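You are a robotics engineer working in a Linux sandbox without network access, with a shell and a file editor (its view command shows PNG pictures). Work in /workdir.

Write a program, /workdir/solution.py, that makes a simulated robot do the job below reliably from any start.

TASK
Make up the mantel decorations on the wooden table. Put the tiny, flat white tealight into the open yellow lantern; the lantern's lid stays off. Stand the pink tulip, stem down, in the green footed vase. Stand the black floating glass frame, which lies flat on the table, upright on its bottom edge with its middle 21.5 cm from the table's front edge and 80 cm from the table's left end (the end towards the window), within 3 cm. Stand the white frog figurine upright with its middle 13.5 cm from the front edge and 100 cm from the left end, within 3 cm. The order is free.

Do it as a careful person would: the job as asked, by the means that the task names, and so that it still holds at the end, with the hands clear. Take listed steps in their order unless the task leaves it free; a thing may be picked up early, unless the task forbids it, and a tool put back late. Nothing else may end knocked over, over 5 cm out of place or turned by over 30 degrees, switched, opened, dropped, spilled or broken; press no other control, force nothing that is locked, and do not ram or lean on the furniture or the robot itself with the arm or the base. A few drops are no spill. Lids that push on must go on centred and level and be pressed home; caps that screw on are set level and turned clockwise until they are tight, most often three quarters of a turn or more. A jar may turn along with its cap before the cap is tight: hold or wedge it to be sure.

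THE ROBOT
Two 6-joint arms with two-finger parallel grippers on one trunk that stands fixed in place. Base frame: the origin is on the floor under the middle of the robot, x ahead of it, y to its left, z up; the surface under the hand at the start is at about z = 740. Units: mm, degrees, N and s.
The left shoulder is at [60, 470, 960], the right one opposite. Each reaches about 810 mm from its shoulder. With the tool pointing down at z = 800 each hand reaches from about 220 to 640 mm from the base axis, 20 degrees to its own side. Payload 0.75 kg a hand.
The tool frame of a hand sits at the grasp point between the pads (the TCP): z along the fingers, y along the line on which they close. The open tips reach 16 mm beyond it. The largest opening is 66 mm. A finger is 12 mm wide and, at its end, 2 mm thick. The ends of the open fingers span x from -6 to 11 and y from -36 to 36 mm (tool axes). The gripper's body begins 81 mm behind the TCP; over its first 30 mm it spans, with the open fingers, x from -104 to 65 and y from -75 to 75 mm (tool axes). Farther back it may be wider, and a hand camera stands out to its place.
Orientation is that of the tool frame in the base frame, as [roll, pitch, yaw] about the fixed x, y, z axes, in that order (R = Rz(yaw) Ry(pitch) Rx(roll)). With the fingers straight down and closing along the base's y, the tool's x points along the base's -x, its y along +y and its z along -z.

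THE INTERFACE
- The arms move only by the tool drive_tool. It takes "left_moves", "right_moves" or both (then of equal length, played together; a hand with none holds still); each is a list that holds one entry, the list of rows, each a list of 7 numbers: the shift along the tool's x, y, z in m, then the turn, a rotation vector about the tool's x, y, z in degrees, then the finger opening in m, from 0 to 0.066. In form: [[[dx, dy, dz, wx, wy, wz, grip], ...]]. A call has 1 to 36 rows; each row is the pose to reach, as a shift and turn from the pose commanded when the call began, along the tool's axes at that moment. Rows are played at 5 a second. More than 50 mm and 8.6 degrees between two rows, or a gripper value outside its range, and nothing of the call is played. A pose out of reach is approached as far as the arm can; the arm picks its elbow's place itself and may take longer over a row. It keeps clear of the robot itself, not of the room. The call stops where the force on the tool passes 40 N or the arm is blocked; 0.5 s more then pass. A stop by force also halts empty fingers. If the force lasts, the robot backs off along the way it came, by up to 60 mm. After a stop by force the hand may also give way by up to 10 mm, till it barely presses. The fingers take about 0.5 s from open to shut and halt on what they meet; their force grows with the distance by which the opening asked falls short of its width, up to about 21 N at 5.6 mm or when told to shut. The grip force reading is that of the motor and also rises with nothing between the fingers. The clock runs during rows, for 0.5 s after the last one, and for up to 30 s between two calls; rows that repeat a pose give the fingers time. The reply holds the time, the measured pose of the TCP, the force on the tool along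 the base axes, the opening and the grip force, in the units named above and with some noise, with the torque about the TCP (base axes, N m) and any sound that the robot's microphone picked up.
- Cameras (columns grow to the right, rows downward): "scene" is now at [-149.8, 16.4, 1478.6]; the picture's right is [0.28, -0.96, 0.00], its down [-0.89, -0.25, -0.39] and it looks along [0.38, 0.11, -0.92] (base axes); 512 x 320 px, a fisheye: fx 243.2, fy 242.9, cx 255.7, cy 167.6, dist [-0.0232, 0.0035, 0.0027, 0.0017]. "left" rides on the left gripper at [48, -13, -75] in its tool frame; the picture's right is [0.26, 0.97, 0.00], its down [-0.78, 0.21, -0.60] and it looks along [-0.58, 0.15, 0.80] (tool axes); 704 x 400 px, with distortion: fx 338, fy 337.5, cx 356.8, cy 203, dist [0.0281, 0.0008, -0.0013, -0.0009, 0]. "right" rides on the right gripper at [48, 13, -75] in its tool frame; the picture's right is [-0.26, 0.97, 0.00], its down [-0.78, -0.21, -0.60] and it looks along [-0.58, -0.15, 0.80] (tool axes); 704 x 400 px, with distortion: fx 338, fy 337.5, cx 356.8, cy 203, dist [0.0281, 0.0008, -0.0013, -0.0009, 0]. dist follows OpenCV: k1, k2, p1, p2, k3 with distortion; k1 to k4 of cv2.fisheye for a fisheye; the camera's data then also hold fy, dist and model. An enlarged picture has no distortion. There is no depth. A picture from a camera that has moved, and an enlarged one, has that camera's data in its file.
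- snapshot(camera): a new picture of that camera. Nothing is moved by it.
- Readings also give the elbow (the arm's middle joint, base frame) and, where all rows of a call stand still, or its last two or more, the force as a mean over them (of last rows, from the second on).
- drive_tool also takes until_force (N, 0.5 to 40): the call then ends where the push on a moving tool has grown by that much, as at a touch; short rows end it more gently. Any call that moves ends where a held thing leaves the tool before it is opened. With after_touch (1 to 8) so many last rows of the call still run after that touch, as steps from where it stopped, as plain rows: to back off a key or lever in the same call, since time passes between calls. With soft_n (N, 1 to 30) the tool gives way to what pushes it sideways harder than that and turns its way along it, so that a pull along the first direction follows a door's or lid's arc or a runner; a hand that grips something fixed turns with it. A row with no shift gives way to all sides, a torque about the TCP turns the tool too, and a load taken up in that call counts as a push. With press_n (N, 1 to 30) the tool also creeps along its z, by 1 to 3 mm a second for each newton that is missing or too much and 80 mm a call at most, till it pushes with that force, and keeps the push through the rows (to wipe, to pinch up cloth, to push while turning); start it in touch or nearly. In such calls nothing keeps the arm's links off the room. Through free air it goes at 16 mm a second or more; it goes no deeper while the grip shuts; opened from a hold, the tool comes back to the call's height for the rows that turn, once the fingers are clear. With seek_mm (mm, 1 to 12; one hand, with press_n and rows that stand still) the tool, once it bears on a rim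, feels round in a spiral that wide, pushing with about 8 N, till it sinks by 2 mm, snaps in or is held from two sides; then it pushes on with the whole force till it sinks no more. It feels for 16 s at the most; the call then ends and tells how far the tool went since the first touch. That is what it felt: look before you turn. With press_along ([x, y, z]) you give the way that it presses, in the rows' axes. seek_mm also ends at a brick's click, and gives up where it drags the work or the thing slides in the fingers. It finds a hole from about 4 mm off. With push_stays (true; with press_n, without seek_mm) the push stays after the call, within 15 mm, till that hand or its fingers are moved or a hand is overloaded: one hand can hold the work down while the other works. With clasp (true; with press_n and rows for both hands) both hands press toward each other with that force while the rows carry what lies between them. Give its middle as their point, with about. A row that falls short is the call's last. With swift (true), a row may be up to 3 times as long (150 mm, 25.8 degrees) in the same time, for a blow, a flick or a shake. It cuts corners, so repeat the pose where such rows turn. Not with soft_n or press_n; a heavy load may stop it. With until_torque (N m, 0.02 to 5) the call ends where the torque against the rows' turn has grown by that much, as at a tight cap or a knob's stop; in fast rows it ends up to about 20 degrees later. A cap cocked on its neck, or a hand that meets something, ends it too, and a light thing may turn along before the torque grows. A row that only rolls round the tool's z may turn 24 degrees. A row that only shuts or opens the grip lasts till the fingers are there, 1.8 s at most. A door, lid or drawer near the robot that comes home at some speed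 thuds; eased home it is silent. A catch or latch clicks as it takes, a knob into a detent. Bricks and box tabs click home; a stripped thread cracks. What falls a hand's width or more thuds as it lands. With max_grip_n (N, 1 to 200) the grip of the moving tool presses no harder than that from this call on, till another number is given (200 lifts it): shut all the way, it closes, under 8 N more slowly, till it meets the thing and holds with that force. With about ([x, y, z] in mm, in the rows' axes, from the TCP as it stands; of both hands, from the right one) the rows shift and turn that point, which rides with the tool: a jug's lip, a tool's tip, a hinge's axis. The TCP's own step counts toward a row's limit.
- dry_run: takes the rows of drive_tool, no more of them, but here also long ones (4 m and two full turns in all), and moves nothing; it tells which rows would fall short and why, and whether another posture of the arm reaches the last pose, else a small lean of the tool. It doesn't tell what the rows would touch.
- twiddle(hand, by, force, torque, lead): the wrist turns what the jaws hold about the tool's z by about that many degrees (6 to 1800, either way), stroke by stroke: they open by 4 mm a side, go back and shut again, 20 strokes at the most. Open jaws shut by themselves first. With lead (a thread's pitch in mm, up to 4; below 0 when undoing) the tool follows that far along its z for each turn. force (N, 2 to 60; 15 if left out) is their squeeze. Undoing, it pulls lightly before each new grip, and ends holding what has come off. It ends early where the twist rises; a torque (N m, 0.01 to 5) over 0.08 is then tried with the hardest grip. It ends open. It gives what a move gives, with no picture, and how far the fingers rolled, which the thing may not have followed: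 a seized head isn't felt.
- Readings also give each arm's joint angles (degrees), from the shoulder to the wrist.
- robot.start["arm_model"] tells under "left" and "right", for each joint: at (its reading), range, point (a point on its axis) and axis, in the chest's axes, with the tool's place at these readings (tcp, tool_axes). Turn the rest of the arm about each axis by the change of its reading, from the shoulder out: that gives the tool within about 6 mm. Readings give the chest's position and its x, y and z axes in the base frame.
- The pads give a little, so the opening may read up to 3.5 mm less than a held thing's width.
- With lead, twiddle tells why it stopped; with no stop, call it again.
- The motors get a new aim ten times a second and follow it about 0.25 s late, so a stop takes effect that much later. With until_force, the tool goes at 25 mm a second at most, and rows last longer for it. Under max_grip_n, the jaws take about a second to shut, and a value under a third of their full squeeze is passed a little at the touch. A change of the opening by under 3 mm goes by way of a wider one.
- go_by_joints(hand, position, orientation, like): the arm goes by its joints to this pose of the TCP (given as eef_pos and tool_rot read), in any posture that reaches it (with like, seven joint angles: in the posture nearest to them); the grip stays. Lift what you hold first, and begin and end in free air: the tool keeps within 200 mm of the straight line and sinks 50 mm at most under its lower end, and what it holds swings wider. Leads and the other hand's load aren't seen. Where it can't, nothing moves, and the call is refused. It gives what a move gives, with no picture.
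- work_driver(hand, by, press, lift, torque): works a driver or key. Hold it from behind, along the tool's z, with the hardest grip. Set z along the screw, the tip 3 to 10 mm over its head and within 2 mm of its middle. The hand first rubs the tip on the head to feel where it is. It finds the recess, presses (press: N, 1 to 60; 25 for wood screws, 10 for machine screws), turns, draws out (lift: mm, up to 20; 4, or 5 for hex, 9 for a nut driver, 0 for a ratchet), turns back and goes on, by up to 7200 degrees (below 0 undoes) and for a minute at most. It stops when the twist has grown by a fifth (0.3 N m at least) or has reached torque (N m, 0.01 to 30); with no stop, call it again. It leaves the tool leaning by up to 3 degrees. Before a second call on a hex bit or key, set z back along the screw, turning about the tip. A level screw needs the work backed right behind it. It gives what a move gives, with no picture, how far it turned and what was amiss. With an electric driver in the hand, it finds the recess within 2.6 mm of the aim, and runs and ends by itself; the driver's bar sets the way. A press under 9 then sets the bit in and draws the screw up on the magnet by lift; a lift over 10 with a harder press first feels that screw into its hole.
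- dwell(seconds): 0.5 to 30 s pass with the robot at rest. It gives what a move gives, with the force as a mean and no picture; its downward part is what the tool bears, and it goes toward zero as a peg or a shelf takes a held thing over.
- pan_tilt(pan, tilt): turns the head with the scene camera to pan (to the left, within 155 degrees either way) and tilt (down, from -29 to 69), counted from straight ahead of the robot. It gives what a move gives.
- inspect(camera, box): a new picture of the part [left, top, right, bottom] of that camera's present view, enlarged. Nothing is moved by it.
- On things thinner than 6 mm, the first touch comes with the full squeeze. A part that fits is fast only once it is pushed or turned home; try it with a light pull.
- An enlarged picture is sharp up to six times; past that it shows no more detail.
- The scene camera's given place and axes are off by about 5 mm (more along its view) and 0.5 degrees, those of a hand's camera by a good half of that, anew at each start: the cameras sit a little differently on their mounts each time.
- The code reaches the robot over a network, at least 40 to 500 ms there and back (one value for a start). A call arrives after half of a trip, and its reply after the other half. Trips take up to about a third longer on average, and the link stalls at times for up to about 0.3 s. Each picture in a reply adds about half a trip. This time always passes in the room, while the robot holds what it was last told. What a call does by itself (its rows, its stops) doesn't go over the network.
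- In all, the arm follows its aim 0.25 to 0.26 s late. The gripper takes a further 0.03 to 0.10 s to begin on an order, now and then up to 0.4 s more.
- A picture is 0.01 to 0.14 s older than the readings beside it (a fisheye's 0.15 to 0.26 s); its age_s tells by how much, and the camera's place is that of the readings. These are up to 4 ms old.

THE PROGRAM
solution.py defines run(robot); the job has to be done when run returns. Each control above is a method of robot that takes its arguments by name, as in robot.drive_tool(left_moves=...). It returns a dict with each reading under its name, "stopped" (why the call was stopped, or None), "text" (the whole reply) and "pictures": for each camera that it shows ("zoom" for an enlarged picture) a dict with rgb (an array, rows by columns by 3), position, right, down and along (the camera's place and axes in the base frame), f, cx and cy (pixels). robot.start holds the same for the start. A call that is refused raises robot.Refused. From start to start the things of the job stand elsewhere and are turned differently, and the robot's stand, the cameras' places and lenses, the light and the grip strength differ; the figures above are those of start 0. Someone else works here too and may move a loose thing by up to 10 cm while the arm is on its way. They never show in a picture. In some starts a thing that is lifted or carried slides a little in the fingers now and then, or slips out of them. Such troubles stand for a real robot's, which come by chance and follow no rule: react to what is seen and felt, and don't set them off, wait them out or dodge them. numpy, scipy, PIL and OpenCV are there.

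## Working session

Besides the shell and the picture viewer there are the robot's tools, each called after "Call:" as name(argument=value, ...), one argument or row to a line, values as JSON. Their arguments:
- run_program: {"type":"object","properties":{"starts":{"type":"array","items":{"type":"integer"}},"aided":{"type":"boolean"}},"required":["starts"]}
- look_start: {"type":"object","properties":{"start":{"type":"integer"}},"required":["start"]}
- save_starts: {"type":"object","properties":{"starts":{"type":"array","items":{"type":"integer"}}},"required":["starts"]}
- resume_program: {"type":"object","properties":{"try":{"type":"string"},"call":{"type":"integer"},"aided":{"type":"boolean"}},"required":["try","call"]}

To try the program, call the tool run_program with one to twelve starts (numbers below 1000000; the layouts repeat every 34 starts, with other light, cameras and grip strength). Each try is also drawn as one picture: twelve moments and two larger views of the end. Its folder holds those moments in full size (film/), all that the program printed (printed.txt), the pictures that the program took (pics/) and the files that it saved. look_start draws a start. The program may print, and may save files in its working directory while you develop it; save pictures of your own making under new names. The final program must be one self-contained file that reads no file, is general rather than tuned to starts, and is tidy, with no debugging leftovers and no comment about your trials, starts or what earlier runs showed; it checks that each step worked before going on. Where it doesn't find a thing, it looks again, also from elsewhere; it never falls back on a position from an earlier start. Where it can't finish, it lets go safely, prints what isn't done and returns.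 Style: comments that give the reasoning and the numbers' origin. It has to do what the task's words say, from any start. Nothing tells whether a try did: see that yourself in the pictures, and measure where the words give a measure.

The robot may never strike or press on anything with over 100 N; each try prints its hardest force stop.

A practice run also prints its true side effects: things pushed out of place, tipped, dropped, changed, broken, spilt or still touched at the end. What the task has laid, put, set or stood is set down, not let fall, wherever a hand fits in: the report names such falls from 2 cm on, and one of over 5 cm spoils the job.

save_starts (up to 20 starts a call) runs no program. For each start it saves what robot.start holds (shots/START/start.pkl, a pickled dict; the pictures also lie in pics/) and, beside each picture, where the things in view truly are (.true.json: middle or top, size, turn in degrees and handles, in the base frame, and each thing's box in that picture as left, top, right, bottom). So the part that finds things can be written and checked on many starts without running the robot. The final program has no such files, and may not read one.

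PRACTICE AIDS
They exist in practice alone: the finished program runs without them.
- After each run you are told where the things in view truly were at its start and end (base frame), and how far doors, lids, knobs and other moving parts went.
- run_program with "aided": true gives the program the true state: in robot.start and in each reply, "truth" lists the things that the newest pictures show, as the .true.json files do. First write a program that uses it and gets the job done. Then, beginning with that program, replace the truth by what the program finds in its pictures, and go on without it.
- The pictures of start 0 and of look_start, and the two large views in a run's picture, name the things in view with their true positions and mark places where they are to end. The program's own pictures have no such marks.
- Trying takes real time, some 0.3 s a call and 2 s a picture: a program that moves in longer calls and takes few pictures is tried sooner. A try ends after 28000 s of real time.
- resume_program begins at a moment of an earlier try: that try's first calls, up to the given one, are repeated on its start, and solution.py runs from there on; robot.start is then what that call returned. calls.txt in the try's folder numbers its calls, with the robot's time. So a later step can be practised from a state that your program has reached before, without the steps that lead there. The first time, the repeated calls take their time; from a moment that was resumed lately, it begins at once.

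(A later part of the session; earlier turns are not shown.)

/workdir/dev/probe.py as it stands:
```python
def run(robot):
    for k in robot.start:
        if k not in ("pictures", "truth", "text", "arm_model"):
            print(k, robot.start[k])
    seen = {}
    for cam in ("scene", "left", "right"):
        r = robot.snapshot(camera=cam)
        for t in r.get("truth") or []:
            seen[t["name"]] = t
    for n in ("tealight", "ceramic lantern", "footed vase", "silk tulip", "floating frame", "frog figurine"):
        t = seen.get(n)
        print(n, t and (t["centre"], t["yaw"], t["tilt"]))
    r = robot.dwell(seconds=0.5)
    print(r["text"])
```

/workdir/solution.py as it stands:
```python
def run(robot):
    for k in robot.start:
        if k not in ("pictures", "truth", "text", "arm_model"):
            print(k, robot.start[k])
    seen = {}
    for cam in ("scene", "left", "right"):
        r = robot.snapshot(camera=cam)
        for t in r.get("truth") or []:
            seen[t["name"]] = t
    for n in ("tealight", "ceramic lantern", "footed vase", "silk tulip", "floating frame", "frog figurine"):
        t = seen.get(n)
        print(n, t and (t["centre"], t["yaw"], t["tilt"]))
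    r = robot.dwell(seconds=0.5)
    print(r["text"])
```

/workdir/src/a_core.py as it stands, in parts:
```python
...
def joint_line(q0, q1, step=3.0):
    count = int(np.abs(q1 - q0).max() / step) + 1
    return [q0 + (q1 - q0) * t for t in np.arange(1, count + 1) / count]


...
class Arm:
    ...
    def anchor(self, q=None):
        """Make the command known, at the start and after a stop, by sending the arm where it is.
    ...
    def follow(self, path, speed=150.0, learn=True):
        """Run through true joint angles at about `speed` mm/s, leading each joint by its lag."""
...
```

Call:
resume_program(
  try="043_start233",
  call=66,
  aided=true,
)

```text
start 233: the program ran to its end; ended at 173 s after 4 calls; force stops 1, the hardest at 40 N; side effects: green vase was pushed out of place; green vase is still touched; picture: runs/046_start233/film.png
truly, at the start (base frame, mm): tealight middle [415.0, 317.0, 748.0], turned -172.0 degrees; ceramic lantern middle [467.0, 122.0, 848.0], turned 98.0 degrees; silk tulip middle [466.0, 259.0, 751.0], turned -90.0 degrees; footed vase middle [359.0, 423.0, 828.0], turned -175.0 degrees; floating frame middle [454.0, -180.0, 755.0], turned 90.0 degrees; framing table top [625.0, -150.0, 740.0], turned -90.0 degrees; frog figurine middle [370.0, -401.0, 790.0], turned -90.0 degrees; glazed poppy photo middle [453.0, -180.0, 756.0], turned 90.0 degrees; floating frame pane middle [453.0, -180.0, 754.0], turned 90.0 degrees
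truly, at the end (base frame, mm): tealight middle [415.0, 317.0, 748.0], turned -172.0 degrees; ceramic lantern middle [467.0, 122.0, 848.0], turned 98.0 degrees; silk tulip middle [466.0, 259.0, 751.0], turned -90.0 degrees; footed vase middle [439.0, 399.0, 831.0], turned 177.0 degrees; floating frame middle [454.0, -180.0, 755.0], turned 90.0 degrees; framing table top [625.0, -150.0, 740.0], turned -90.0 degrees; frog figurine middle [370.0, -401.0, 790.0], turned -90.0 degrees; cream candle key middle [599.0, 270.0, 760.0], slid to -0.0 (shut 0.0, open 2.0); green candle key middle [620.0, 380.0, 760.0], slid to -0.0 (shut 0.0, open 2.0); flameless candle middle [630.0, 270.0, 791.0], turned -90.0 degrees; flameless candle middle [650.0, 380.0, 806.0], turned -90.0 degrees; lantern lid middle [450.0, 600.0, 790.0], turned -90.0 degrees; felt buffing block middle [660.0, 520.0, 757.0], turned -10.0 degrees; autumn print middle [670.0, 100.0, 741.0]; left framing table drawer middle [653.0, 258.0, 611.0], slid to 0.0 (shut 0.0, open 685.0); lavender picture middle [805.0, 400.0, 849.0], turned -90.0 degrees
truly, parts that move: green candle key slides from 0 (shut) to 2 (open) mm: -0 at the start, -0 to -0 on the way, -0 at the end; left framing table drawer slides from 0 (shut) to 685 (open) mm: 0 at the start, 0 to 0 on the way, 0 at the end; cream candle key slides from 0 (shut) to 2 (open) mm: -0 at the start, -0 to -0 on the way, -0 at the end
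stopped stopped in row 17 (left hand): the force on the tool passed its limit at 40 N (the readings are from after the stop); the commanded pose is now the measured one
time 172.1
left_eef_pos [429.2, 340.5, 902.5]
left_tool_rot [178.1, -6.8, 152.9]
left_wrist_force [11.0, -3.2, -3.9]
left_ft_torque [-0.2, -0.3, 0.02]
left_width 66.0
left_grasp_force 0.1
left_joint angles [20.7, 16.7, 0.0, 98.8, -2.8, 71.0, -5.5]
left_elbow [193.6, 416.6, 1229.3]
right_eef_pos [167.2, -470.0, 1144.4]
right_tool_rot [179.9, 2.6, 179.5]
right_wrist_force [2.2, -0.3, 4.4]
right_ft_torque [0.02, 0.21, 0.07]
right_width 65.8
right_grasp_force 0.0
right_joint angles [-0.1, -45.4, 0.0, 109.5, 0.1, 113.3, 0.3]
right_elbow [-111.5, -470.3, 1211.6]
left joints allow a turn about the tool's z of [170.0, -180.0]
chest position [-0.0, -0.2, 960.0]
chest axes [[1.0, 0.0, 0.0], [0.0, 1.0, 0.0], [0.0, 0.0, 1.0]]
head pan, tilt [0.1, 52.0]
stops so far 1, the hardest at 40 N
stopped in row 17 (left hand) the force on the tool passed its limit at 40 N (the readings are from after the stop); the commanded pose is now the measured one
tealight ([415.0, 317.0, 748.0], -172.0, 0)
ceramic lantern ([467.0, 122.0, 848.0], 98.0, 0)
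footed vase ([439.0, 399.0, 831.0], 177.0, 5)
silk tulip ([466.0, 259.0, 751.0], -90.0, 87)
floating frame ([454.0, -180.0, 755.0], 90.0, 90)
frog figurine ([370.0, -401.0, 790.0], -90.0, 0)
time: 173.4
left_eef_pos: [429.0, 340.8, 903.0]
left_tool_rot: [178.1, -6.8, 153.0]
left_wrist_force: [9.0, -2.9, -5.4]
left_mean force: [9.26, -2.78, -5.71]
left_ft_torque: [-0.22, -0.31, 0.01]
left_width: 66.0
left_grasp_force: 0.0
left_joint angles: [20.7, 16.6, 0.0, 98.9, -2.8, 71.1, -5.5]
left_elbow: [194.6, 417.6, 1230.2]
right_eef_pos: [167.2, -470.0, 1144.3]
right_tool_rot: [179.9, 2.6, 179.5]
right_wrist_force: [1.6, -0.7, 3.7]
right_mean force: [1.94, -0.47, 4.11]
right_ft_torque: [0.01, 0.22, 0.07]
right_width: 65.8
right_grasp_force: 0.1
right_joint angles: [-0.1, -45.4, 0.0, 109.5, 0.1, 113.3, 0.3]
right_elbow: [-111.5, -470.3, 1211.6]
chest position: [-0.0, -0.2, 960.0]
chest axes: [[1.0, 0.0, 0.0], [0.0, 1.0, 0.0], [0.0, 0.0, 1.0]]
head pan, tilt: [0.1, 52.0]
stops so far: 1, the hardest at 40 N
```

```bash
cd /workdir && cp solution_043.py solution.py; ls -R runs/046_start233 | head -60
```

```text
runs/046_start233:
calls.txt
film
film.png
pics
printed.txt
solution.py

runs/046_start233/film:
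00_165s.png
01_165s.png
02_165s.png
03_172s.png
04_172s.png
05_172s.png
06_172s.png
07_172s.png
08_172s.png
09_173s.png
10_173s.png
11_173s.png

runs/046_start233/pics:
088_scene.json
088_scene.png
089_left.json
089_left.png
090_right.json
090_right.png
```

View /workdir/runs/046_start233/film.png

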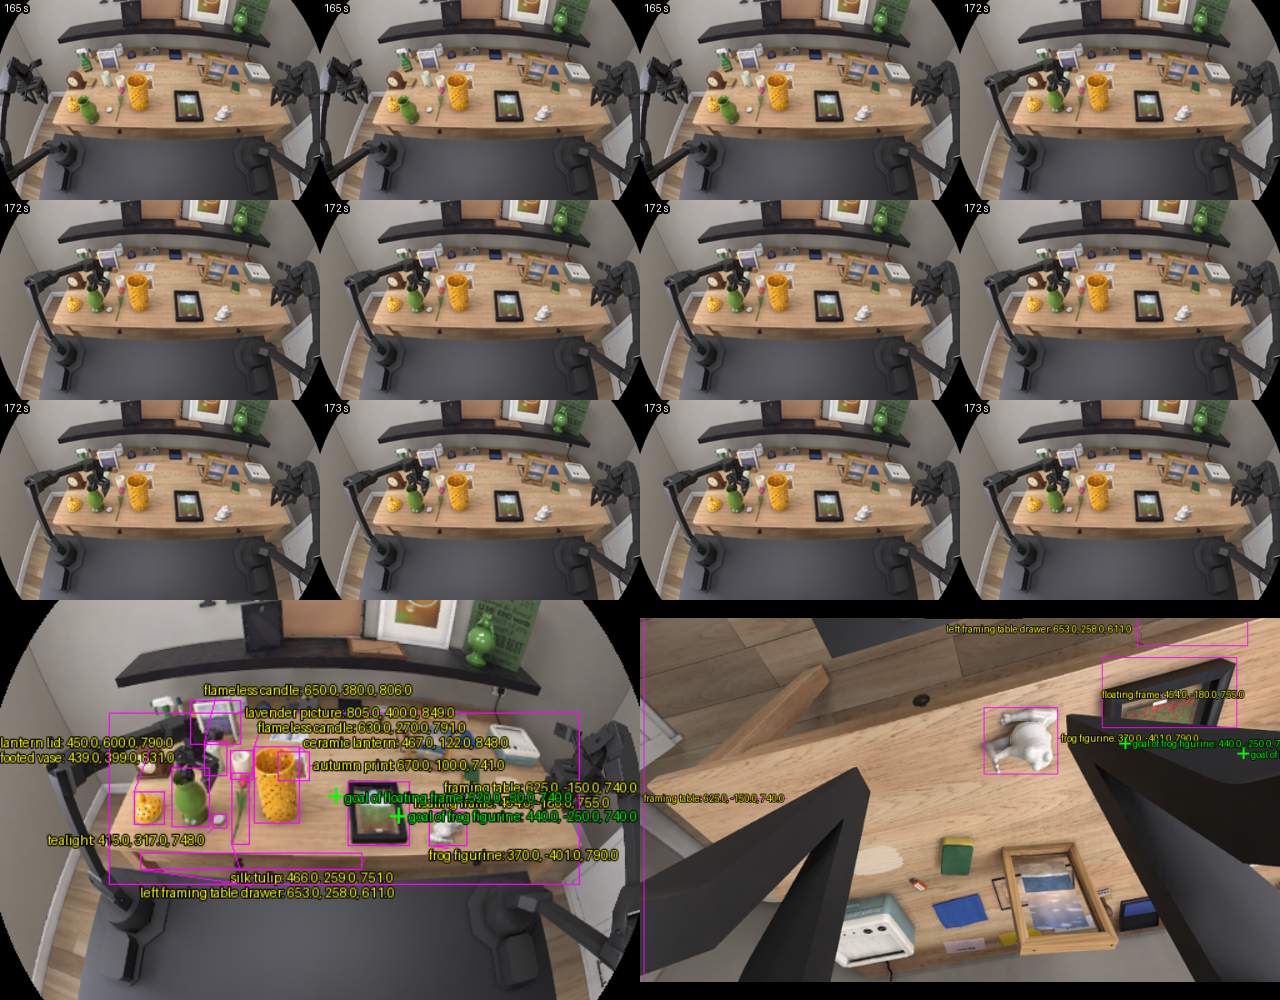

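```bash
cd /workdir && cat src/*.py > solution.py && cat >> solution.py <<'EOF'


def run(robot):
    arm = Arm(robot, "left")
    arm.anchor()
    q0, q1 = arm.q.copy(), np.array([20.7, 16.7, 98.8, -2.8, 71.0, -5.5])
    for t in np.linspace(0.1, 0.9, 9):
        arm.follow(joint_line(arm.q, q0 + t * (q1 - q0)))
        r = robot.snapshot(camera="scene")
        v = [x for x in r["truth"] if x["name"] == "footed vase"]
        print(round(t, 1), r.get("time"), np.round(arm.tcp), v and (v[0]["centre"], v[0]["yaw"], v[0]["tilt"]))
EOF
```

```text
(no output)
```

Call:
resume_program(
  try="043_start233",
  call=65,
  aided=true,
)

```text
start 233: the program ran to its end; ended at 177 s after 19 calls; force stops 0; side effects: none; picture: runs/047_start233/film.png
truly, at the start (base frame, mm): tealight middle [415.0, 317.0, 748.0], turned -172.0 degrees; ceramic lantern middle [467.0, 122.0, 848.0], turned 98.0 degrees; silk tulip middle [466.0, 259.0, 751.0], turned -90.0 degrees; footed vase middle [359.0, 423.0, 828.0], turned -175.0 degrees; floating frame middle [454.0, -180.0, 755.0], turned 90.0 degrees; framing table top [625.0, -150.0, 740.0], turned -90.0 degrees; frog figurine middle [370.0, -401.0, 790.0], turned -90.0 degrees; glazed poppy photo middle [453.0, -180.0, 756.0], turned 90.0 degrees; floating frame pane middle [453.0, -180.0, 754.0], turned 90.0 degrees
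truly, at the end (base frame, mm): tealight middle [415.0, 317.0, 748.0], turned -172.0 degrees; ceramic lantern middle [467.0, 122.0, 848.0], turned 98.0 degrees; silk tulip middle [466.0, 259.0, 751.0], turned -90.0 degrees; footed vase middle [436.0, 406.0, 828.0], turned -177.0 degrees; floating frame middle [454.0, -180.0, 755.0], turned 90.0 degrees; framing table top [625.0, -150.0, 740.0], turned -90.0 degrees; frog figurine middle [370.0, -401.0, 790.0], turned -90.0 degrees; green candle key middle [620.0, 380.0, 760.0], slid to -0.0 (shut 0.0, open 2.0); flameless candle middle [650.0, 380.0, 806.0], turned -90.0 degrees; flameless candle middle [630.0, 270.0, 791.0], turned -90.0 degrees; lantern lid middle [450.0, 600.0, 790.0], turned -90.0 degrees; felt buffing block middle [660.0, 520.0, 757.0], turned -10.0 degrees; lavender picture middle [805.0, 400.0, 849.0], turned -90.0 degrees; mantel clock middle [650.0, 655.0, 809.0], turned -90.0 degrees; autumn print middle [670.0, 100.0, 741.0]; left framing table drawer middle [653.0, 258.0, 611.0], slid to 0.0 (shut 0.0, open 685.0)
truly, parts that move: green candle key slides from 0 (shut) to 2 (open) mm: -0 at the start, -0 to -0 on the way, -0 at the end; left framing table drawer slides from 0 (shut) to 685 (open) mm: 0 at the start, 0 to 0 on the way, 0 at the end
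0.1 None [ 203.  466. 1139.] ([359.0, 423.0, 828.0], -175.0, 0)
0.2 None [ 237.  459. 1127.] ([359.0, 423.0, 828.0], -175.0, 0)
0.3 None [ 271.  450. 1110.] ([359.0, 423.0, 828.0], -175.0, 0)
0.4 None [ 303.  438. 1091.] ([359.0, 423.0, 828.0], -175.0, 0)
0.5 None [ 332.  426. 1068.] ([359.0, 423.0, 828.0], -175.0, 0)
0.6 None [ 359.  410. 1041.] ([359.0, 423.0, 828.0], -175.0, 0)
0.7 None [ 383.  393. 1010.] ([359.0, 423.0, 828.0], -175.0, 0)
0.8 None [402. 377. 977.] ([417.0, 410.0, 828.0], -178.0, 0)
0.9 None [417. 358. 941.] ([436.0, 406.0, 828.0], -177.0, 0)
```

```bash
cd /workdir && cp dev/probe.py solution.py; sed -n 186,200p runs/043_start228/calls.txt; sed -n 270,284p runs/043_start227/calls.txt
```

```text
186 363.9 s inspect
187 366.0 s drive_tool
188 367.0 s drive_tool
189 368.0 s drive_tool
190 369.4 s drive_tool
191 370.6 s drive_tool
192 375.1 s drive_tool
193 375.2 s snapshot
194 375.3 s inspect
195 377.1 s drive_tool
196 378.7 s drive_tool
197 380.5 s drive_tool
198 381.4 s go_by_joints
199 382.5 s dwell
200 386.7 s drive_tool
270 531.9 s drive_tool
271 533.0 s drive_tool
272 534.1 s drive_tool
273 535.6 s drive_tool
274 536.9 s drive_tool
275 541.7 s drive_tool
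276 541.9 s snapshot
277 542.2 s inspect
278 544.1 s drive_tool
279 545.9 s drive_tool
280 547.9 s drive_tool
281 548.8 s go_by_joints
282 550.0 s dwell
283 554.5 s drive_tool
284 555.6 s drive_tool
```

Call:
resume_program(
  try="043_start233",
  call=68,
  aided=true,
)

```text
start 233: the program ran to its end; ended at 178 s after 4 calls; force stops 1, the hardest at 40 N; side effects: none; picture: runs/048_start233/film.png
truly, at the start (base frame, mm): tealight middle [415.0, 317.0, 748.0], turned -172.0 degrees; ceramic lantern middle [467.0, 122.0, 848.0], turned 98.0 degrees; silk tulip middle [466.0, 259.0, 751.0], turned -90.0 degrees; footed vase middle [359.0, 423.0, 828.0], turned -175.0 degrees; floating frame middle [454.0, -180.0, 755.0], turned 90.0 degrees; framing table top [625.0, -150.0, 740.0], turned -90.0 degrees; frog figurine middle [370.0, -401.0, 790.0], turned -90.0 degrees; glazed poppy photo middle [453.0, -180.0, 756.0], turned 90.0 degrees; floating frame pane middle [453.0, -180.0, 754.0], turned 90.0 degrees
truly, at the end (base frame, mm): tealight middle [415.0, 317.0, 748.0], turned -172.0 degrees; ceramic lantern middle [467.0, 122.0, 848.0], turned 98.0 degrees; silk tulip middle [466.0, 259.0, 751.0], turned -90.0 degrees; footed vase middle [436.0, 406.0, 828.0], turned 177.0 degrees; floating frame middle [454.0, -180.0, 755.0], turned 90.0 degrees; framing table top [625.0, -150.0, 740.0], turned -90.0 degrees; frog figurine middle [370.0, -401.0, 790.0], turned -90.0 degrees
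truly, parts that move: green candle key slides from 0 (shut) to 2 (open) mm: -0 at the start, -0 to -0 on the way, -0 at the end; left framing table drawer slides from 0 (shut) to 685 (open) mm: 0 at the start, 0 to 0 on the way, 0 at the end
stopped None
time 177.0
left_eef_pos [168.9, 472.6, 1141.5]
left_tool_rot [179.0, 1.5, 179.0]
left_wrist_force [7.2, 2.2, 9.2]
left_ft_torque [-0.08, -0.39, -0.08]
left_width 66.0
left_grasp_force 0.1
left_joint angles [0.4, -44.7, 0.0, 109.8, -1.1, 113.4, -1.0]
left_elbow [-109.4, 468.6, 1214.3]
right_eef_pos [167.2, -470.0, 1144.1]
right_tool_rot [179.9, 2.6, 179.5]
right_wrist_force [1.8, -0.5, 2.9]
right_ft_torque [0.02, 0.16, 0.07]
right_width 65.8
right_grasp_force 0.0
right_joint angles [-0.1, -45.4, 0.0, 109.6, 0.1, 113.3, 0.3]
right_elbow [-111.5, -470.3, 1211.6]
left joints allow a turn about the tool's z of [170.0, -170.0]
chest position [-0.0, -0.2, 960.0]
chest axes [[1.0, 0.0, 0.0], [0.0, 1.0, 0.0], [0.0, 0.0, 1.0]]
head pan, tilt [0.1, 52.0]
stops so far 1, the hardest at 40 N
tealight ([415.0, 317.0, 748.0], -172.0, 0)
ceramic lantern ([467.0, 122.0, 848.0], 98.0, 0)
footed vase ([436.0, 406.0, 828.0], 177.0, 0)
silk tulip ([466.0, 259.0, 751.0], -90.0, 87)
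floating frame ([454.0, -180.0, 755.0], 90.0, 90)
frog figurine ([370.0, -401.0, 790.0], -90.0, 0)
time: 178.3
left_eef_pos: [168.8, 472.6, 1141.3]
left_tool_rot: [179.0, 1.4, 179.0]
left_wrist_force: [6.1, 2.0, 7.2]
left_mean force: [6.27, 2.25, 7.35]
left_ft_torque: [-0.09, -0.37, -0.08]
left_width: 66.0
left_grasp_force: 0.0
left_joint angles: [0.4, -44.7, 0.0, 109.9, -1.1, 113.4, -1.0]
left_elbow: [-109.4, 468.6, 1214.3]
right_eef_pos: [167.2, -470.0, 1144.0]
right_tool_rot: [179.9, 2.6, 179.5]
right_wrist_force: [1.8, -1.4, 2.7]
right_mean force: [1.5, -0.7, 2.57]
right_ft_torque: [-0.01, 0.13, 0.02]
right_width: 65.8
right_grasp_force: 0.0
right_joint angles: [-0.1, -45.4, 0.0, 109.6, 0.1, 113.2, 0.3]
right_elbow: [-111.5, -470.3, 1211.6]
chest position: [-0.0, -0.2, 960.0]
chest axes: [[1.0, 0.0, 0.0], [0.0, 1.0, 0.0], [0.0, 0.0, 1.0]]
head pan, tilt: [0.1, 52.0]
stops so far: 1, the hardest at 40 N
```

Call:
resume_program(
  try="043_start228",
  call=194,
  aided=true,
)

```text
start 228: the program ran to its end; ended at 376 s after 4 calls; force stops 0; side effects: white frog is still touched; picture: runs/049_start228/film.png
truly, at the start (base frame, mm): tealight middle [279.0, 490.0, 748.0], turned -73.0 degrees; ceramic lantern middle [314.0, 237.0, 848.0], turned -126.0 degrees; silk tulip middle [366.0, 359.0, 751.0], turned -90.0 degrees; footed vase middle [426.0, 543.0, 828.0], turned 3.0 degrees; floating frame middle [354.0, -80.0, 755.0], turned 90.0 degrees; framing table top [525.0, -50.0, 740.0], turned -90.0 degrees; frog figurine middle [387.0, -319.0, 790.0], turned -90.0 degrees; top rail middle [580.0, -300.0, 957.0], turned 78.0 degrees; flameless candle middle [530.0, 370.0, 791.0], turned -90.0 degrees; glazed beach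 photo middle [580.0, -300.0, 853.0], turned 78.0 degrees
truly, at the end (base frame, mm): tealight middle [314.0, 239.0, 753.0], turned -89.0 degrees; ceramic lantern middle [314.0, 237.0, 848.0], turned -126.0 degrees; silk tulip middle [417.0, 557.0, 893.0], turned -126.0 degrees; footed vase middle [426.0, 543.0, 828.0], turned 3.0 degrees; floating frame middle [417.0, 47.0, 854.0], turned 90.0 degrees; frog figurine middle [341.0, -151.0, 790.0], turned -84.0 degrees; glazed poppy photo middle [416.0, 46.0, 853.0], turned 90.0 degrees; floating frame pane middle [418.0, 47.0, 853.0], turned 90.0 degrees; top rail middle [417.0, 47.0, 957.0], turned 90.0 degrees; glazed beach photo middle [580.0, -300.0, 853.0], turned 78.0 degrees; floating frame middle [580.0, -300.0, 854.0], turned 78.0 degrees; top rail middle [580.0, -300.0, 957.0], turned 78.0 degrees; sponge middle [530.0, -480.0, 756.0]; autumn print middle [570.0, 200.0, 741.0]; glazed desert photo middle [730.0, -321.0, 742.0], turned 0.0 degrees
truly, parts that move: green candle key slides from 0 (shut) to 2 (open) mm: -0 at the start, -0 to -0 on the way, -0 at the end; right framing table drawer slides from 0 (shut) to 685 (open) mm: 0 at the start, 0 to 0 on the way, 0 at the end
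stopped None
time 374.2
left_eef_pos [163.3, 470.1, 1146.5]
left_tool_rot [-180.0, 1.3, 176.7]
left_wrist_force [1.7, -0.2, 0.2]
left_ft_torque [-0.01, 0.03, -0.02]
left_width 65.8
left_grasp_force 0.0
left_joint angles [-0.3, -45.1, 0.0, 109.0, 0.1, 114.9, -3.6]
left_elbow [-109.9, 470.9, 1211.8]
right_eef_pos [344.4, -132.8, 840.0]
right_tool_rot [-174.8, 0.3, -88.6]
right_wrist_force [-8.6, -12.5, 1.0]
right_ft_torque [0.34, -0.13, 0.01]
right_width 35.8
right_grasp_force 31.9
right_joint angles [51.6, 24.9, 0.0, 99.3, -4.8, 52.4, -37.0]
right_elbow [169.7, -328.6, 1207.4]
chest position [-0.1, 0.1, 959.9]
chest axes [[1.0, 0.0, 0.0], [0.0, 1.0, 0.0], [0.0, 0.0, 1.0]]
head pan, tilt [0.0, 51.9]
4.76 times; it has an f, cx and cy of its own 
tealight ([314.0, 239.0, 753.0], -89.0, 0)
ceramic lantern ([314.0, 237.0, 848.0], -126.0, 0)
footed vase ([426.0, 543.0, 828.0], 3.0, 0)
silk tulip ([417.0, 557.0, 893.0], -126.0, 19)
floating frame ([580.0, -300.0, 854.0], 78.0, 0)
frog figurine ([341.0, -152.0, 790.0], -84.0, 2)
time: 375.9
left_eef_pos: [163.3, 470.1, 1146.5]
left_tool_rot: [-180.0, 1.3, 176.7]
left_wrist_force: [0.1, -0.7, 0.1]
left_mean force: [1.1, 0.27, 0.67]
left_ft_torque: [0.03, -0.02, 0.0]
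left_width: 65.8
left_grasp_force: 0.0
left_joint angles: [-0.3, -45.1, 0.0, 109.0, 0.1, 114.9, -3.6]
left_elbow: [-110.8, 468.9, 1213.2]
right_eef_pos: [344.4, -132.4, 840.0]
right_tool_rot: [-174.8, 0.3, -88.6]
right_wrist_force: [-7.4, -11.8, 1.4]
right_mean force: [-7.74, -11.89, 1.13]
right_ft_torque: [0.3, -0.1, 0.08]
right_width: 35.8
right_grasp_force: 32.3
right_joint angles: [51.6, 24.9, 0.0, 99.2, -4.8, 52.5, -37.0]
right_elbow: [169.7, -328.6, 1207.4]
chest position: [-0.1, 0.1, 959.9]
chest axes: [[1.0, 0.0, 0.0], [0.0, 1.0, 0.0], [0.0, 0.0, 1.0]]
head pan, tilt: [0.0, 51.9]
```

Call:
resume_program(
  try="043_start228",
  call=197,
  aided=true,
)

```text
start 228: the program ran to its end; ended at 381 s after 4 calls; force stops 0; side effects: white frog is still touched; picture: runs/050_start228/film.png
truly, at the start (base frame, mm): tealight middle [279.0, 490.0, 748.0], turned -73.0 degrees; ceramic lantern middle [314.0, 237.0, 848.0], turned -126.0 degrees; silk tulip middle [366.0, 359.0, 751.0], turned -90.0 degrees; footed vase middle [426.0, 543.0, 828.0], turned 3.0 degrees; floating frame middle [354.0, -80.0, 755.0], turned 90.0 degrees; framing table top [525.0, -50.0, 740.0], turned -90.0 degrees; frog figurine middle [387.0, -319.0, 790.0], turned -90.0 degrees; top rail middle [580.0, -300.0, 957.0], turned 78.0 degrees; flameless candle middle [530.0, 370.0, 791.0], turned -90.0 degrees; glazed beach photo middle [580.0, -300.0, 853.0], turned 78.0 degrees
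truly, at the end (base frame, mm): tealight middle [314.0, 239.0, 753.0], turned -89.0 degrees; ceramic lantern middle [314.0, 237.0, 848.0], turned -126.0 degrees; silk tulip middle [417.0, 557.0, 893.0], turned -126.0 degrees; footed vase middle [426.0, 543.0, 828.0], turned 3.0 degrees; floating frame middle [417.0, 47.0, 854.0], turned 90.0 degrees; frog figurine middle [344.0, -148.0, 791.0], turned -84.0 degrees; glazed poppy photo middle [416.0, 46.0, 853.0], turned 90.0 degrees; floating frame pane middle [418.0, 47.0, 853.0], turned 90.0 degrees; top rail middle [417.0, 47.0, 957.0], turned 90.0 degrees; floating frame middle [580.0, -300.0, 854.0], turned 78.0 degrees; glazed beach photo middle [580.0, -300.0, 853.0], turned 78.0 degrees; top rail middle [580.0, -300.0, 957.0], turned 78.0 degrees; sponge middle [530.0, -480.0, 756.0]; autumn print middle [570.0, 200.0, 741.0]; glazed desert photo middle [730.0, -321.0, 742.0], turned 0.0 degrees
stopped None
time 379.4
left_eef_pos [163.2, 470.2, 1146.6]
left_tool_rot [-180.0, 1.3, 176.8]
left_wrist_force [1.5, -1.2, -1.5]
left_ft_torque [-0.01, -0.11, -0.01]
left_width 65.8
left_grasp_force 0.0
left_joint angles [-0.3, -45.1, 0.0, 109.0, 0.1, 114.9, -3.6]
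left_elbow [-110.9, 470.9, 1211.8]
right_eef_pos [350.2, -127.9, 836.5]
right_tool_rot [-172.6, 2.8, -88.4]
right_wrist_force [4.6, 0.4, 26.4]
right_ft_torque [-0.08, 0.17, -0.09]
right_width 36.2
right_grasp_force 31.9
right_joint angles [51.4, 24.7, 0.0, 100.5, -5.2, 48.0, -36.8]
right_elbow [169.7, -329.6, 1208.4]
right joints allow a turn about the tool's z of [210.0, -130.0]
chest position [-0.2, 0.2, 959.9]
chest axes [[1.0, 0.0, 0.0002], [0.0, 1.0, -0.0001], [-0.0002, 0.0001, 1.0]]
head pan, tilt [0.0, 51.9]
tealight ([314.0, 239.0, 753.0], -89.0, 0)
ceramic lantern ([314.0, 237.0, 848.0], -126.0, 0)
footed vase ([426.0, 543.0, 828.0], 3.0, 0)
silk tulip ([417.0, 557.0, 893.0], -126.0, 19)
floating frame ([580.0, -300.0, 854.0], 78.0, 0)
frog figurine ([345.0, -148.0, 791.0], -84.0, 7)
time: 380.9
left_eef_pos: [163.2, 470.2, 1146.6]
left_tool_rot: [-180.0, 1.3, 176.8]
left_wrist_force: [0.6, 0.5, -0.3]
left_mean force: [0.8, -0.63, -1.18]
left_ft_torque: [-0.03, -0.17, -0.02]
left_width: 65.8
left_grasp_force: 0.1
left_joint angles: [-0.3, -45.1, 0.0, 108.9, 0.1, 114.9, -3.6]
left_elbow: [-110.9, 470.9, 1211.8]
right_eef_pos: [350.0, -128.0, 836.1]
right_tool_rot: [-172.7, 2.8, -88.5]
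right_wrist_force: [4.1, 0.1, 26.2]
right_mean force: [4.53, -0.33, 26.31]
right_ft_torque: [-0.06, 0.11, -0.08]
right_width: 36.2
right_grasp_force: 31.8
right_joint angles: [51.4, 24.8, 0.0, 100.6, -5.2, 48.0, -36.7]
right_elbow: [169.7, -329.6, 1208.4]
chest position: [-0.2, 0.2, 959.9]
chest axes: [[1.0, 0.0, 0.0002], [0.0, 1.0, -0.0001], [-0.0002, 0.0001, 1.0]]
head pan, tilt: [0.0, 51.9]
```

```bash
cd /workdir && cp solution_043.py solution.py; cat src/c_seeing.py
```

```text
# ------------------------------------------------------------------ seeing

def silhouette(view, parts, margin=0):
    """The window of a picture that some convex parts (in pixels) cover, and their mask in it."""
    every = np.concatenate(parts)
    size = np.array(view.rgb.shape[1::-1])
    low = np.clip(np.floor(every.min(0)) - margin, 0, size - 1).astype(int)
    high = np.clip(np.ceil(every.max(0)) + margin + 1, low + 1, size).astype(int)
    mask = np.zeros((high - low)[::-1], np.uint8)
    for part in parts:   # in sixteenths of a pixel
        cv2.fillConvexPoly(mask, cv2.convexHull(np.round((part - low) * 16).astype(np.int32)), 1, cv2.LINE_8, 4)
    return (slice(low[1], high[1]), slice(low[0], high[0])), mask


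def cover(view, parts, grow):
    """Mask of the whole picture for convex parts in the base frame, grown by some pixels."""
    covered = np.zeros(view.rgb.shape[:2], np.uint8)
    ahead = [part[view.depth(part) > 5] for part in parts]
    pixels = [view.pixels(part) for part in ahead if len(part) > 2]
    if pixels:
        window, mask = silhouette(view, pixels)
        covered[window] = mask
    return cv2.dilate(covered, np.ones((2 * grow + 1,) * 2, np.uint8)) > 0


def log_colour(rgb):
    """Red over green, green over blue, and brightness, as logarithms: shade changes only the last."""
    r, g, b = cv2.split(np.log(cv2.GaussianBlur(rgb.astype(np.float32), (0, 0), 0.7) + 4))
    return np.dstack([r - g, g - b, (r + g + b) / 3])


def colour_votes(colour, tone):
    """From -1 (surely not that colour) to 1, for log colours less the wood's.

    Against the wood, yellow is (+0.1, +1.0), green (-0.45, +0.5), pink (+0.65, -0.4) and
    white (-0.18, -0.24) under any light. Each limit lies about half way.
    """
    red, blue, light = cv2.split(tone)
    margins = {"yellow": [(blue - 0.45) / 0.2, (red + 0.27) / 0.08],
               "green": [(-0.25 - red) / 0.1, (blue + 0.05) / 0.1],
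               "pink": [(red - 0.3) / 0.15, (-0.12 - blue) / 0.1],
               "white": [(-0.12 - blue) / 0.06, (-0.04 - red) / 0.05, (red + 0.3) / 0.05, (blue + 0.45) / 0.08,
                         (light + 0.8) / 0.2],
               "black": [(-0.65 - light) / 0.25]}[colour]
    return np.clip(np.minimum.reduce(margins), -1, 1)


class Look:
    """A view with its colours told against the table's wood, and the robot's place in it."""

    def __init__(self, view, wood, robot_parts):
        """`wood` is the camera's last log colour of the table, in case this view shows too little."""
        self.view = view
        self.robot = cover(view, robot_parts, 4)
        self.blank = view.rgb.max(2) == 0
        colours = log_colour(view.rgb)
        red, blue, _ = cv2.split(colours)
        wooden = (abs(red - 0.2) < 0.14) & (abs(blue - 0.25) < 0.13) & cover(view, [TABLE_TOP], 0) & ~self.robot
        self.wood = np.median(colours[wooden], axis=0) if wood is None or wooden.mean() > 0.15 else wood
        self.tone = colours - self.wood

    def votes(self, shape, others):
        """A map of votes for each of a shape's colours, with 0 where nothing can be told.

        Other things may hide the shape, and they account for their own colours and for white
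        (their gloss). The robot accounts for black and white.
        """
        screens = [(self.robot, ["black"])]
        screens += [(cover(self.view, thing.parts(), 2), thing.shape.colours) for thing in others]
        maps = {}
        for colour in shape.colours:
            votes = maps[colour] = colour_votes(colour, self.tone)
            votes[self.blank] = 0
            for screen, colours in screens:
                votes[screen] = 0 if colour in [*colours, "white"] else np.maximum(votes[screen], 0)
        return maps


class Match(NamedTuple):
    """How a pose fits the pictures."""

    pose: Pose
    score: float    # votes within the outline, in square mm
    seen: float     # share of the thing that is in sight, in the best view
    purity: float   # share of that which has the right colour
    spill: float    # share of a band round the outline that has the colour too

    @property
    def good(self):
        return self.seen > 0.25 and self.purity > 0.72 and self.spill < 0.3


def stands(pose):
    return pose.axes[2, 2] > 0.9


class Fitter:
    """Fits a shape's outline to the colours in some looks."""

    CELL = 4.0   # of the coarse search, in mm: under the thickness of the tulip's stem

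    def __init__(self, shape, looks, others):
        self.shape = shape
        self.sources = [(look.view, look.votes(shape, others)) for look in looks]
        self.cuts = np.cumsum([len(points) for _, points in shape.parts])[:-1]

    def _outlines(self, pose, near, band=0.0):
        """For each view and colour: the votes round the outline, its mask, and mm per pixel at `near`."""
        points = pose.apply(self.shape.points)
        for view, maps in self.sources:
            if view.depth(points).min() < 15:   # beside or behind the lens
                continue
            pixel = max(view.depth(near)[0], 15) / view.focal[0]
            parts = np.split(view.pixels(points), self.cuts)
            for colour, votes in maps.items():
                own = [part for part, (tint, _) in zip(parts, self.shape.parts) if tint == colour]
                window, mask = silhouette(view, own, int(band / pixel))
                yield votes[window], mask, pixel

    def score(self, pose, near):
        """Poses that are compared need one scale, or the one farthest from a camera would win."""
        return sum(cv2.mean(votes, mask)[0] * cv2.countNonZero(mask) * pixel ** 2
                   for votes, mask, pixel in self._outlines(pose, near))

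    def best_of(self, poses):
        return max(poses, key=lambda pose: self.score(pose, poses[0].apply(self.shape.middle)))

    def judge(self, pose):
        agree, clash, spilt, around = np.full(4, 1e-6)
        for votes, mask, pixel in self._outlines(pose, pose.apply(self.shape.middle), band=10):
            gap = cv2.distanceTransform(1 - mask, cv2.DIST_L2, 3) * pixel
            inside, band = votes[mask > 0] * pixel ** 2, votes[(gap > 3) & (gap < 10)] * pixel ** 2
            agree += inside[inside > 0].sum()
            clash -= inside[inside < 0].sum()
            spilt += band[band > 0].sum()
            around += np.abs(band).sum()
        seen = 0.0
        for view, maps in self.sources:
            points = pose.apply([point for _, point in self.shape.probes])
            pixels = np.round(view.pixels(points)).astype(int)
            seen = max(seen, np.mean([shown and maps[colour][v, u] != 0 for (colour, _), (u, v), shown
                                      in zip(self.shape.probes, pixels, view.shows(points))]))
        return Match(pose, agree - clash, seen, agree / (agree + clash), spilt / around)

    def polish(self, pose, moves, about=None, steps=(6, 1.5)):
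        """The best pose nearby. Each row of `moves` is a shift and turn worth about 1 mm."""
        def at(x):
            change = x @ moves
            return pose.turned(turn(change[3:]), about).shifted(change[:3])

        x, near = np.zeros(len(moves)), pose.apply(self.shape.middle)
        for step in steps:   # the small pull towards the start keeps what is not seen from drifting
            x = minimize(lambda x: 0.5 * norm(x) - self.score(at(x), near), x, method="Nelder-Mead",
                         options={"initial_simplex": x + np.r_[[0 * x], step * np.eye(len(x))],
                                  "xatol": step / 8, "fatol": np.inf, "maxfev": 50 * len(x)}).x
        return self.judge(at(x))

    def settle(self, pose):
        """Polish a pose by sliding and turning it on the table."""
        moves = [*np.eye(6)[:2]]
        if not self.shape.is_round:
            moves.append(np.r_[0, 0, 0, UP * np.degrees(1 / self.shape.reach)])
        if self.shape is TULIP:   # it also rolls, and 3 degrees are 1 mm at its leaves
            moves.append(np.r_[0, 0, 0, 3 * pose.axes[:, 0]])
        if self.shape is FROG and not stands(pose):
            return self.polish(pose, np.eye(6)[[0, 1, 3, 4, 5]], pose.apply(FROG_BELLY))
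        return self.polish(pose, np.array(moves))

    def sweep(self, low, high, count=3):
        """Try every resting pose in a stretch of the table, coarsely; the best few, polished."""
        pad = int(self.shape.reach / self.CELL) + 2
        size = ((high - low) / self.CELL).astype(int)
        cells = (np.mgrid[-pad:size[0] + pad, -pad:size[1] + pad].reshape(2, -1).T) * self.CELL + low
        layers = {}

        def layer(colour, height):
            """Votes on a level plane; wide patches count little, and hidden ones a little against."""
            if (colour, height) not in layers:
                points = np.c_[cells, np.full(len(cells), TABLE_Z + height)]
                total = sum(sample(maps[colour], view.pixels(points).reshape(*(size + 2 * pad), 2))
                            * (view.depth(points) > 15).reshape(size + 2 * pad) for view, maps in self.sources)
                wide = cv2.GaussianBlur(np.maximum(total, 0), (0, 0), self.shape.girth / self.CELL)
                layers[colour, height] = total - wide - 0.3 * (total == 0)
            return layers[colour, height]

        best, which, tried = np.full(size, -np.inf), np.zeros(size, int), []
        stride = np.degrees(2.5 * self.CELL / self.shape.reach)
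        for rest in self.shape.rests:
            for yaw in [0] if self.shape.is_round else np.arange(0, 360, stride):
                pose = Pose(UP * TABLE_Z, rot_z(yaw)) @ rest
                total = np.zeros(size, np.float32)
                for (colour, _), (x, y, z) in zip(self.shape.probes, pose.apply([p for _, p in self.shape.probes])):
                    i, j = round(x / self.CELL) + pad, round(y / self.CELL) + pad
                    total += layer(colour, 7 * round((z - TABLE_Z) / 7))[i:i + size[0], j:j + size[1]]
                which[total > best] = len(tried)
                best = np.maximum(best, total)
                tried.append(pose)
        matches = []
        for _ in range(count):
            i, j = np.unravel_index(best.argmax(), size)
            matches.append(self.settle(tried[which[i, j]].shifted(at_height(low + self.CELL * np.array([i, j]), 0))))
            best[max(i - 12, 0):i + 13, max(j - 12, 0):j + 13] = -np.inf
        return matches


def stem_maps(look, near):
    """Where a picture shows something thin and green near a point (0 to 1), and where that can be told.

    Before a green patch that is wider than the leaves, such as the bottle, it cannot.
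    """
    pixel = look.view.depth(near)[0] / look.view.focal[0]
    green = patches = np.uint8(colour_votes("green", look.tone) > -0.5)   # so thin a stem blurs into the wall
    for operation, size in ((cv2.MORPH_CLOSE, 12), (cv2.MORPH_OPEN, 30), (cv2.MORPH_DILATE, 10)):
        patches = cv2.morphologyEx(patches, operation,
                                   cv2.getStructuringElement(cv2.MORPH_ELLIPSE, (int(size / pixel) | 1,) * 2))
    thin = np.tanh(3 * cv2.GaussianBlur(np.float32(green > patches), (0, 0), 2.5 / pixel))
    return thin, np.maximum(thin, (patches == 0) & ~look.robot)


def find_edge(looks, start, length, width):
    """The first edge of the wood from a pose along its x: a pose at the middle of a width (y), or None.

    The tone's step over 4 mm is averaged along lines across what shows of the width, 21 cm at
    the least. So grain and single things stay under 0.09, while the table's edges pass 0.16.
    """
    points = start.apply(np.mgrid[:length, -width / 2:width / 2:3, :1].reshape(3, -1).T)
    total = 0
    for look in looks:
        vessels = np.maximum(colour_votes("yellow", look.tone), colour_votes("green", look.tone)) > 0
        hidden = cv2.dilate(np.float32(vessels | look.robot | look.blank), np.ones((5, 5)))
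        pixels = np.where(look.view.shows(points)[:, None], look.view.pixels(points), -9).reshape(length, -1, 2)
        tone, shown = sample(look.tone, pixels), sample(1 - hidden, pixels) > 0.99
        counts = (shown[:-4] & shown[4:] & np.all(np.abs(tone[:-4]) < [0.13, 0.16, 0.7], axis=2))[..., None]
        total += np.float32(np.dstack([np.clip((tone[:-4] - tone[4:]) * [2, 2, 1], -0.3, 0.3) * counts, counts]))
    slants, sizes = np.arange(-3, 3.01, 0.1), []   # the calibration may turn the map by a degree or so
    for slope in np.tan(np.radians(slants)):
        shear = np.array([[1, 0, 0], [3 * slope, 1, -slope * width / 2]])
        lines = cv2.warpAffine(total, shear, total.shape[1::-1]).sum(1)
        sizes.append(lengths(lines[:, :3]) / np.maximum(lines[:, 3], 70))
    steps = np.flatnonzero(np.max(sizes, axis=0) > 0.12)
    if len(steps) == 0:
        return None
    rows = steps[0] + np.arange(-2, 9)
    weights = np.take(sizes, rows, axis=1, mode="clip") ** 2
    best = weights.max(1).argmax()
    return start @ Pose(np.array([np.average(rows, weights=weights[best]) + 2, 0, 0]), rot_z(slants[best]))


def find_table(by_head, by_hands):
    """The pose of the table's front left corner (x inwards, y to the left).

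    Both edges are sought outwards from the middle of the top. The hand cameras look down past
    the front edge, which the robot's plate may hide from the head.
    """
    end = find_edge([by_head], Pose(np.array([430, 400, TABLE_Z]), rot_z(90)), 540, 220)
    front = find_edge(by_hands, Pose(np.array([430, 0, TABLE_Z]), rot_z(180)), 290, 1400)
    if end is None or front is None:
        raise Trouble("the table's edges were not seen")
    # The flat top ends 5 mm inside the outline of its rounded rim.
    return front @ Pose(np.array([-5, front.local(end.position)[1], 0]), rot_z(180))


def surroundings(points, margin):
    """Some points, each shifted by a margin both ways along each axis."""
    return np.concatenate([np.add(points, shift) for shift in margin * np.r_[np.eye(3), -np.eye(3)]])


class Thing:
    def __init__(self, name, shape, pose=None):
        self.name, self.shape = name, shape
        self.pose = pose      # None while its place is not known
        self.seen = False     # whether the last look at it bore the pose out
        self.resting = True   # on the table; if not, it is in a hand or in its vessel

    def parts(self):
        return [self.pose.apply(points) for _, points in self.shape.parts]

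    def points(self):
        return self.pose.apply(self.shape.points)


def turn_on_table(shape, old, new):
    """The turn about the vertical from one pose to another; a tulip's roll is left out."""
    return np.eye(3) if shape.is_round else rot_z(heading(new.axes @ shape.pointer) - heading(old.axes @ shape.pointer))


def nearest_rest(thing):
    """The pose of rest on the table that is nearest to the thing's pose."""
    rest = max(thing.shape.rests, key=lambda rest: rest.axes[2] @ thing.pose.axes[2])
    return Pose(at_height(thing.pose.position, TABLE_Z), turn_on_table(thing.shape, rest, thing.pose)) @ rest


class Scene:
    """Where the table and the things are, kept up to date by looking."""

    def __init__(self, eyes):
        self.eyes, self.arms = eyes, eyes.arms
        self.wood = {}
        # The big ones come first: once placed, they account for their pixels.
        self.things = [Thing("lantern", LANTERN), Thing("lid", LID), Thing("vase", VASE), Thing("frame", FRAME),
                       Thing("frog", FROG), Thing("tulip", TULIP), Thing("tealight", TEALIGHT)]
        self.lantern, _, self.vase, self.frame, self.frog, self.tulip, self.tealight = self.things
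        by_hands = [self._look(arm.side, view, []) for arm, _, view, *_ in eyes.sightings]
        self.table = find_table(self._look("scene", mosaic(eyes.tiles), [box(*PLATE.T)]), by_hands)

    def _look(self, camera, view, robot_parts):
        look = Look(view, self.wood.get(camera), robot_parts)
        self.wood[camera] = look.wood
        return look

    def by_head(self, view):
        parts = [part for arm in self.arms.values() for part in arm_parts(arm)]
        return self._look("scene", view, parts + [box(*PLATE.T)])

    def by_hand(self, arm, points=None):
        parts = [part for each in self.arms.values() for part in arm_parts(each, fingers_only=each is arm)]
        return self._look(arm.side, self.eyes.hand(arm, points), parts + [skin(box(*PLATE.T), 60)])

    def on_table(self, depth, from_left):
        return self.table.apply([depth, -from_left, 0])

    def kept_out(self, point):
        """Whether a point is off the table or among the other things; wall and clock are white too."""
        depth, from_left, _ = self.table.local(point) * [1, -1, 1]
        return min(depth, from_left - 20) < 0 or any(near + 10 < depth < far and left < from_left < right
                                                     for (near, far), (left, right), _ in KEEP_OUT)

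    def known(self):
        return [thing for thing in self.things if thing.pose is not None]

    def room(self, points, but):
        """How far each point is from all that stands on the table, but for one thing."""
        on_table = self.table.local(points) * [1, -1, 1]
        return np.min([thing.shape.distance(thing.pose.local(points)) for thing in self.known() if thing is not but]
                      + [to_box(on_table, *corners) for corners in KEEP_OUT_CORNERS], axis=0)

    def fitter(self, thing, looks, shape=None):
        return Fitter(shape or thing.shape, looks, [other for other in self.known() if other is not thing])

    def update(self, thing, looks):
        """Find a thing on the table in these looks, first where it was, then anywhere."""
        fitter, matches, gone = self.fitter(thing, looks), [], False
        thing.seen = False
        if thing.pose is not None:
            before = fitter.judge(thing.pose)
            if before.seen < 0.25:   # hidden: nothing speaks against its place
                return
            matches, gone = [fitter.settle(thing.pose)], before.seen > 0.4 and before.purity < 0.5
        if not any(match.good and match.purity > 0.82 for match in matches):
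            corners = np.array([self.on_table(-10, 1600), self.on_table(380, 0)])[:, :2]
            matches += fitter.sweep(corners.min(0), corners.max(0))
        matches = [match for match in matches if match.good and not self.kept_out(match.pose.position)]
        if matches:
            thing.pose, thing.seen = max(matches, key=lambda m: m.score * (1 - 2 * m.spill)).pose, True
        elif gone:
            thing.pose = None

    def look_round(self, point, arm=None, radius=260):
        """Look at the things within a radius of a point, by the head and perhaps a hand."""
        near = [thing for thing in self.known() if thing.resting and norm((point - thing.pose.position)[:2]) < radius]
        looks = [self.by_hand(arm)] if arm else []
        zooms = []
        for thing in near:
            if not any(zoom.shows(thing.points(), 20).all() for zoom in zooms):
                zooms.append(self.eyes.zoom(surroundings(thing.points(), 40), 60))
        looks += [self.by_head(zoom) for zoom in zooms]
        for thing in self.things:
            if thing in near or thing.pose is None:
                self.update(thing, looks)

    def look_everywhere(self):
        looks = [self.by_head(mosaic(self.eyes.scan()))]
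        for thing in self.things:
            if thing.resting:
                self.update(thing, looks)

    def from_two_sides(self, points, watcher):
        """Looks by the head and by a hand that watches from the side: one alone shows no depth."""
        return [self.by_head(self.eyes.zoom(points)), self.by_hand(watcher, points)]

    def held_tulip(self, watcher):
        """The tulip's pose, by where its bare stem hangs from the fingers; None if not within 20 degrees."""
        before = self.tulip.pose
        # Half a degree is 2 mm at the stem's end, and a roll by 45 degrees 5 mm at its bend.
        roll, *swing = np.mgrid[-135:181:45, -20:20.1:0.5, -20:20.1:0.5].reshape(3, -1)
        axes = before.axes @ Rotation.from_euler("xyz", np.transpose([roll, *swing]), degrees=True).as_matrix()
        stems = before.position + BARE_STEM @ axes.transpose(0, 2, 1)
        green, told = np.zeros((2, len(stems)))
        for look in self.from_two_sides(surroundings(self.tulip.points(), 60), watcher):
            pixels = look.view.pixels(stems.reshape(-1, 3)).reshape(8, -1, len(BARE_STEM), 2)
            for total, layer in zip((green, told), stem_maps(look, before.position)):
                total += np.concatenate([sample(layer, part) for part in pixels]).mean(1)
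        best = np.argmax(green - 0.015 * np.hypot(*swing) - 0.0005 * abs(roll))   # in doubt it has not moved
        return Pose(before.position, axes[best]) if green[best] > max(0.5, 0.65 * told[best]) else None

    def held_frog(self, arm):
        """The frog's pose in the fingers, where it can swing about its head; None if that is not seen."""
        head = self.frog.pose.apply(FROG_HEAD)
        fitter = self.fitter(self.frog, [self.by_hand(arm), self.by_head(self.eyes.zoom(surroundings([head], 120)))])
        for view, maps in fitter.sources:   # only against the wood: the wall is white, and the frog's underside is not
            maps["white"] *= cover(view, [self.table.apply(CLEAR_TOP)], 0)
        swung = [self.frog.pose.turned(turn(arm.pose.axes[:, 1] * angle), head) for angle in range(-105, 106, 15)]
        match = fitter.polish(fitter.best_of(swung), np.eye(6), head, (8, 4, 2, 1))
        return match.pose if match.good and norm(match.pose.apply(FROG_HEAD) - head) < 18 else None

    def tulip_in_vase(self, watcher):
        """Whether the bloom is over the vase, a stem's length from its floor.

        The stem leans on the neck, by 20 degrees at the most, and its foot slides the other way.
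        """
        floor = self.vase.pose.position + UP * VASE_FLOOR
        upright = Pose(floor - UP * STEM_END[0], rot_y(-90))
        fitter = self.fitter(self.tulip, self.from_two_sides(surroundings([upright.position], 90), watcher), BLOOM)
        leans = [upright.turned(turn((a, b, 0)), floor + UP * 60) for a in range(-24, 25, 4) for b in range(-24, 25, 4)]
        match = fitter.polish(fitter.best_of(leans), np.eye(6)[:3])
        stem = match.pose.position - floor
        if match.good and abs(norm(stem) + STEM_END[0]) < 25 and angle_between(stem, UP) < 25:
            self.tulip.pose = match.pose
        return self.tulip.pose is match.pose

    def tealight_in_lantern(self, look):
        """Whether, seen from above, a disc of nearly the tealight's size hides the yellow floor."""
        grid = np.mgrid[-50:51, -50:51].reshape(2, -1).T
        points = self.lantern.pose.position + np.c_[grid, np.full(len(grid), 20)]
        pale = np.where(look.robot, np.float32(0), -colour_votes("yellow", look.tone))
        floor = sample(pale, look.view.pixels(points).reshape(101, 101, 2))
        disc = cv2.getStructuringElement(cv2.MORPH_ELLIPSE, (31, 31)).astype(np.float32)
        share = cv2.filter2D(floor, -1, disc / disc.sum()).ravel()
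        return share[lengths(grid) < 35].max() > 0.8
```

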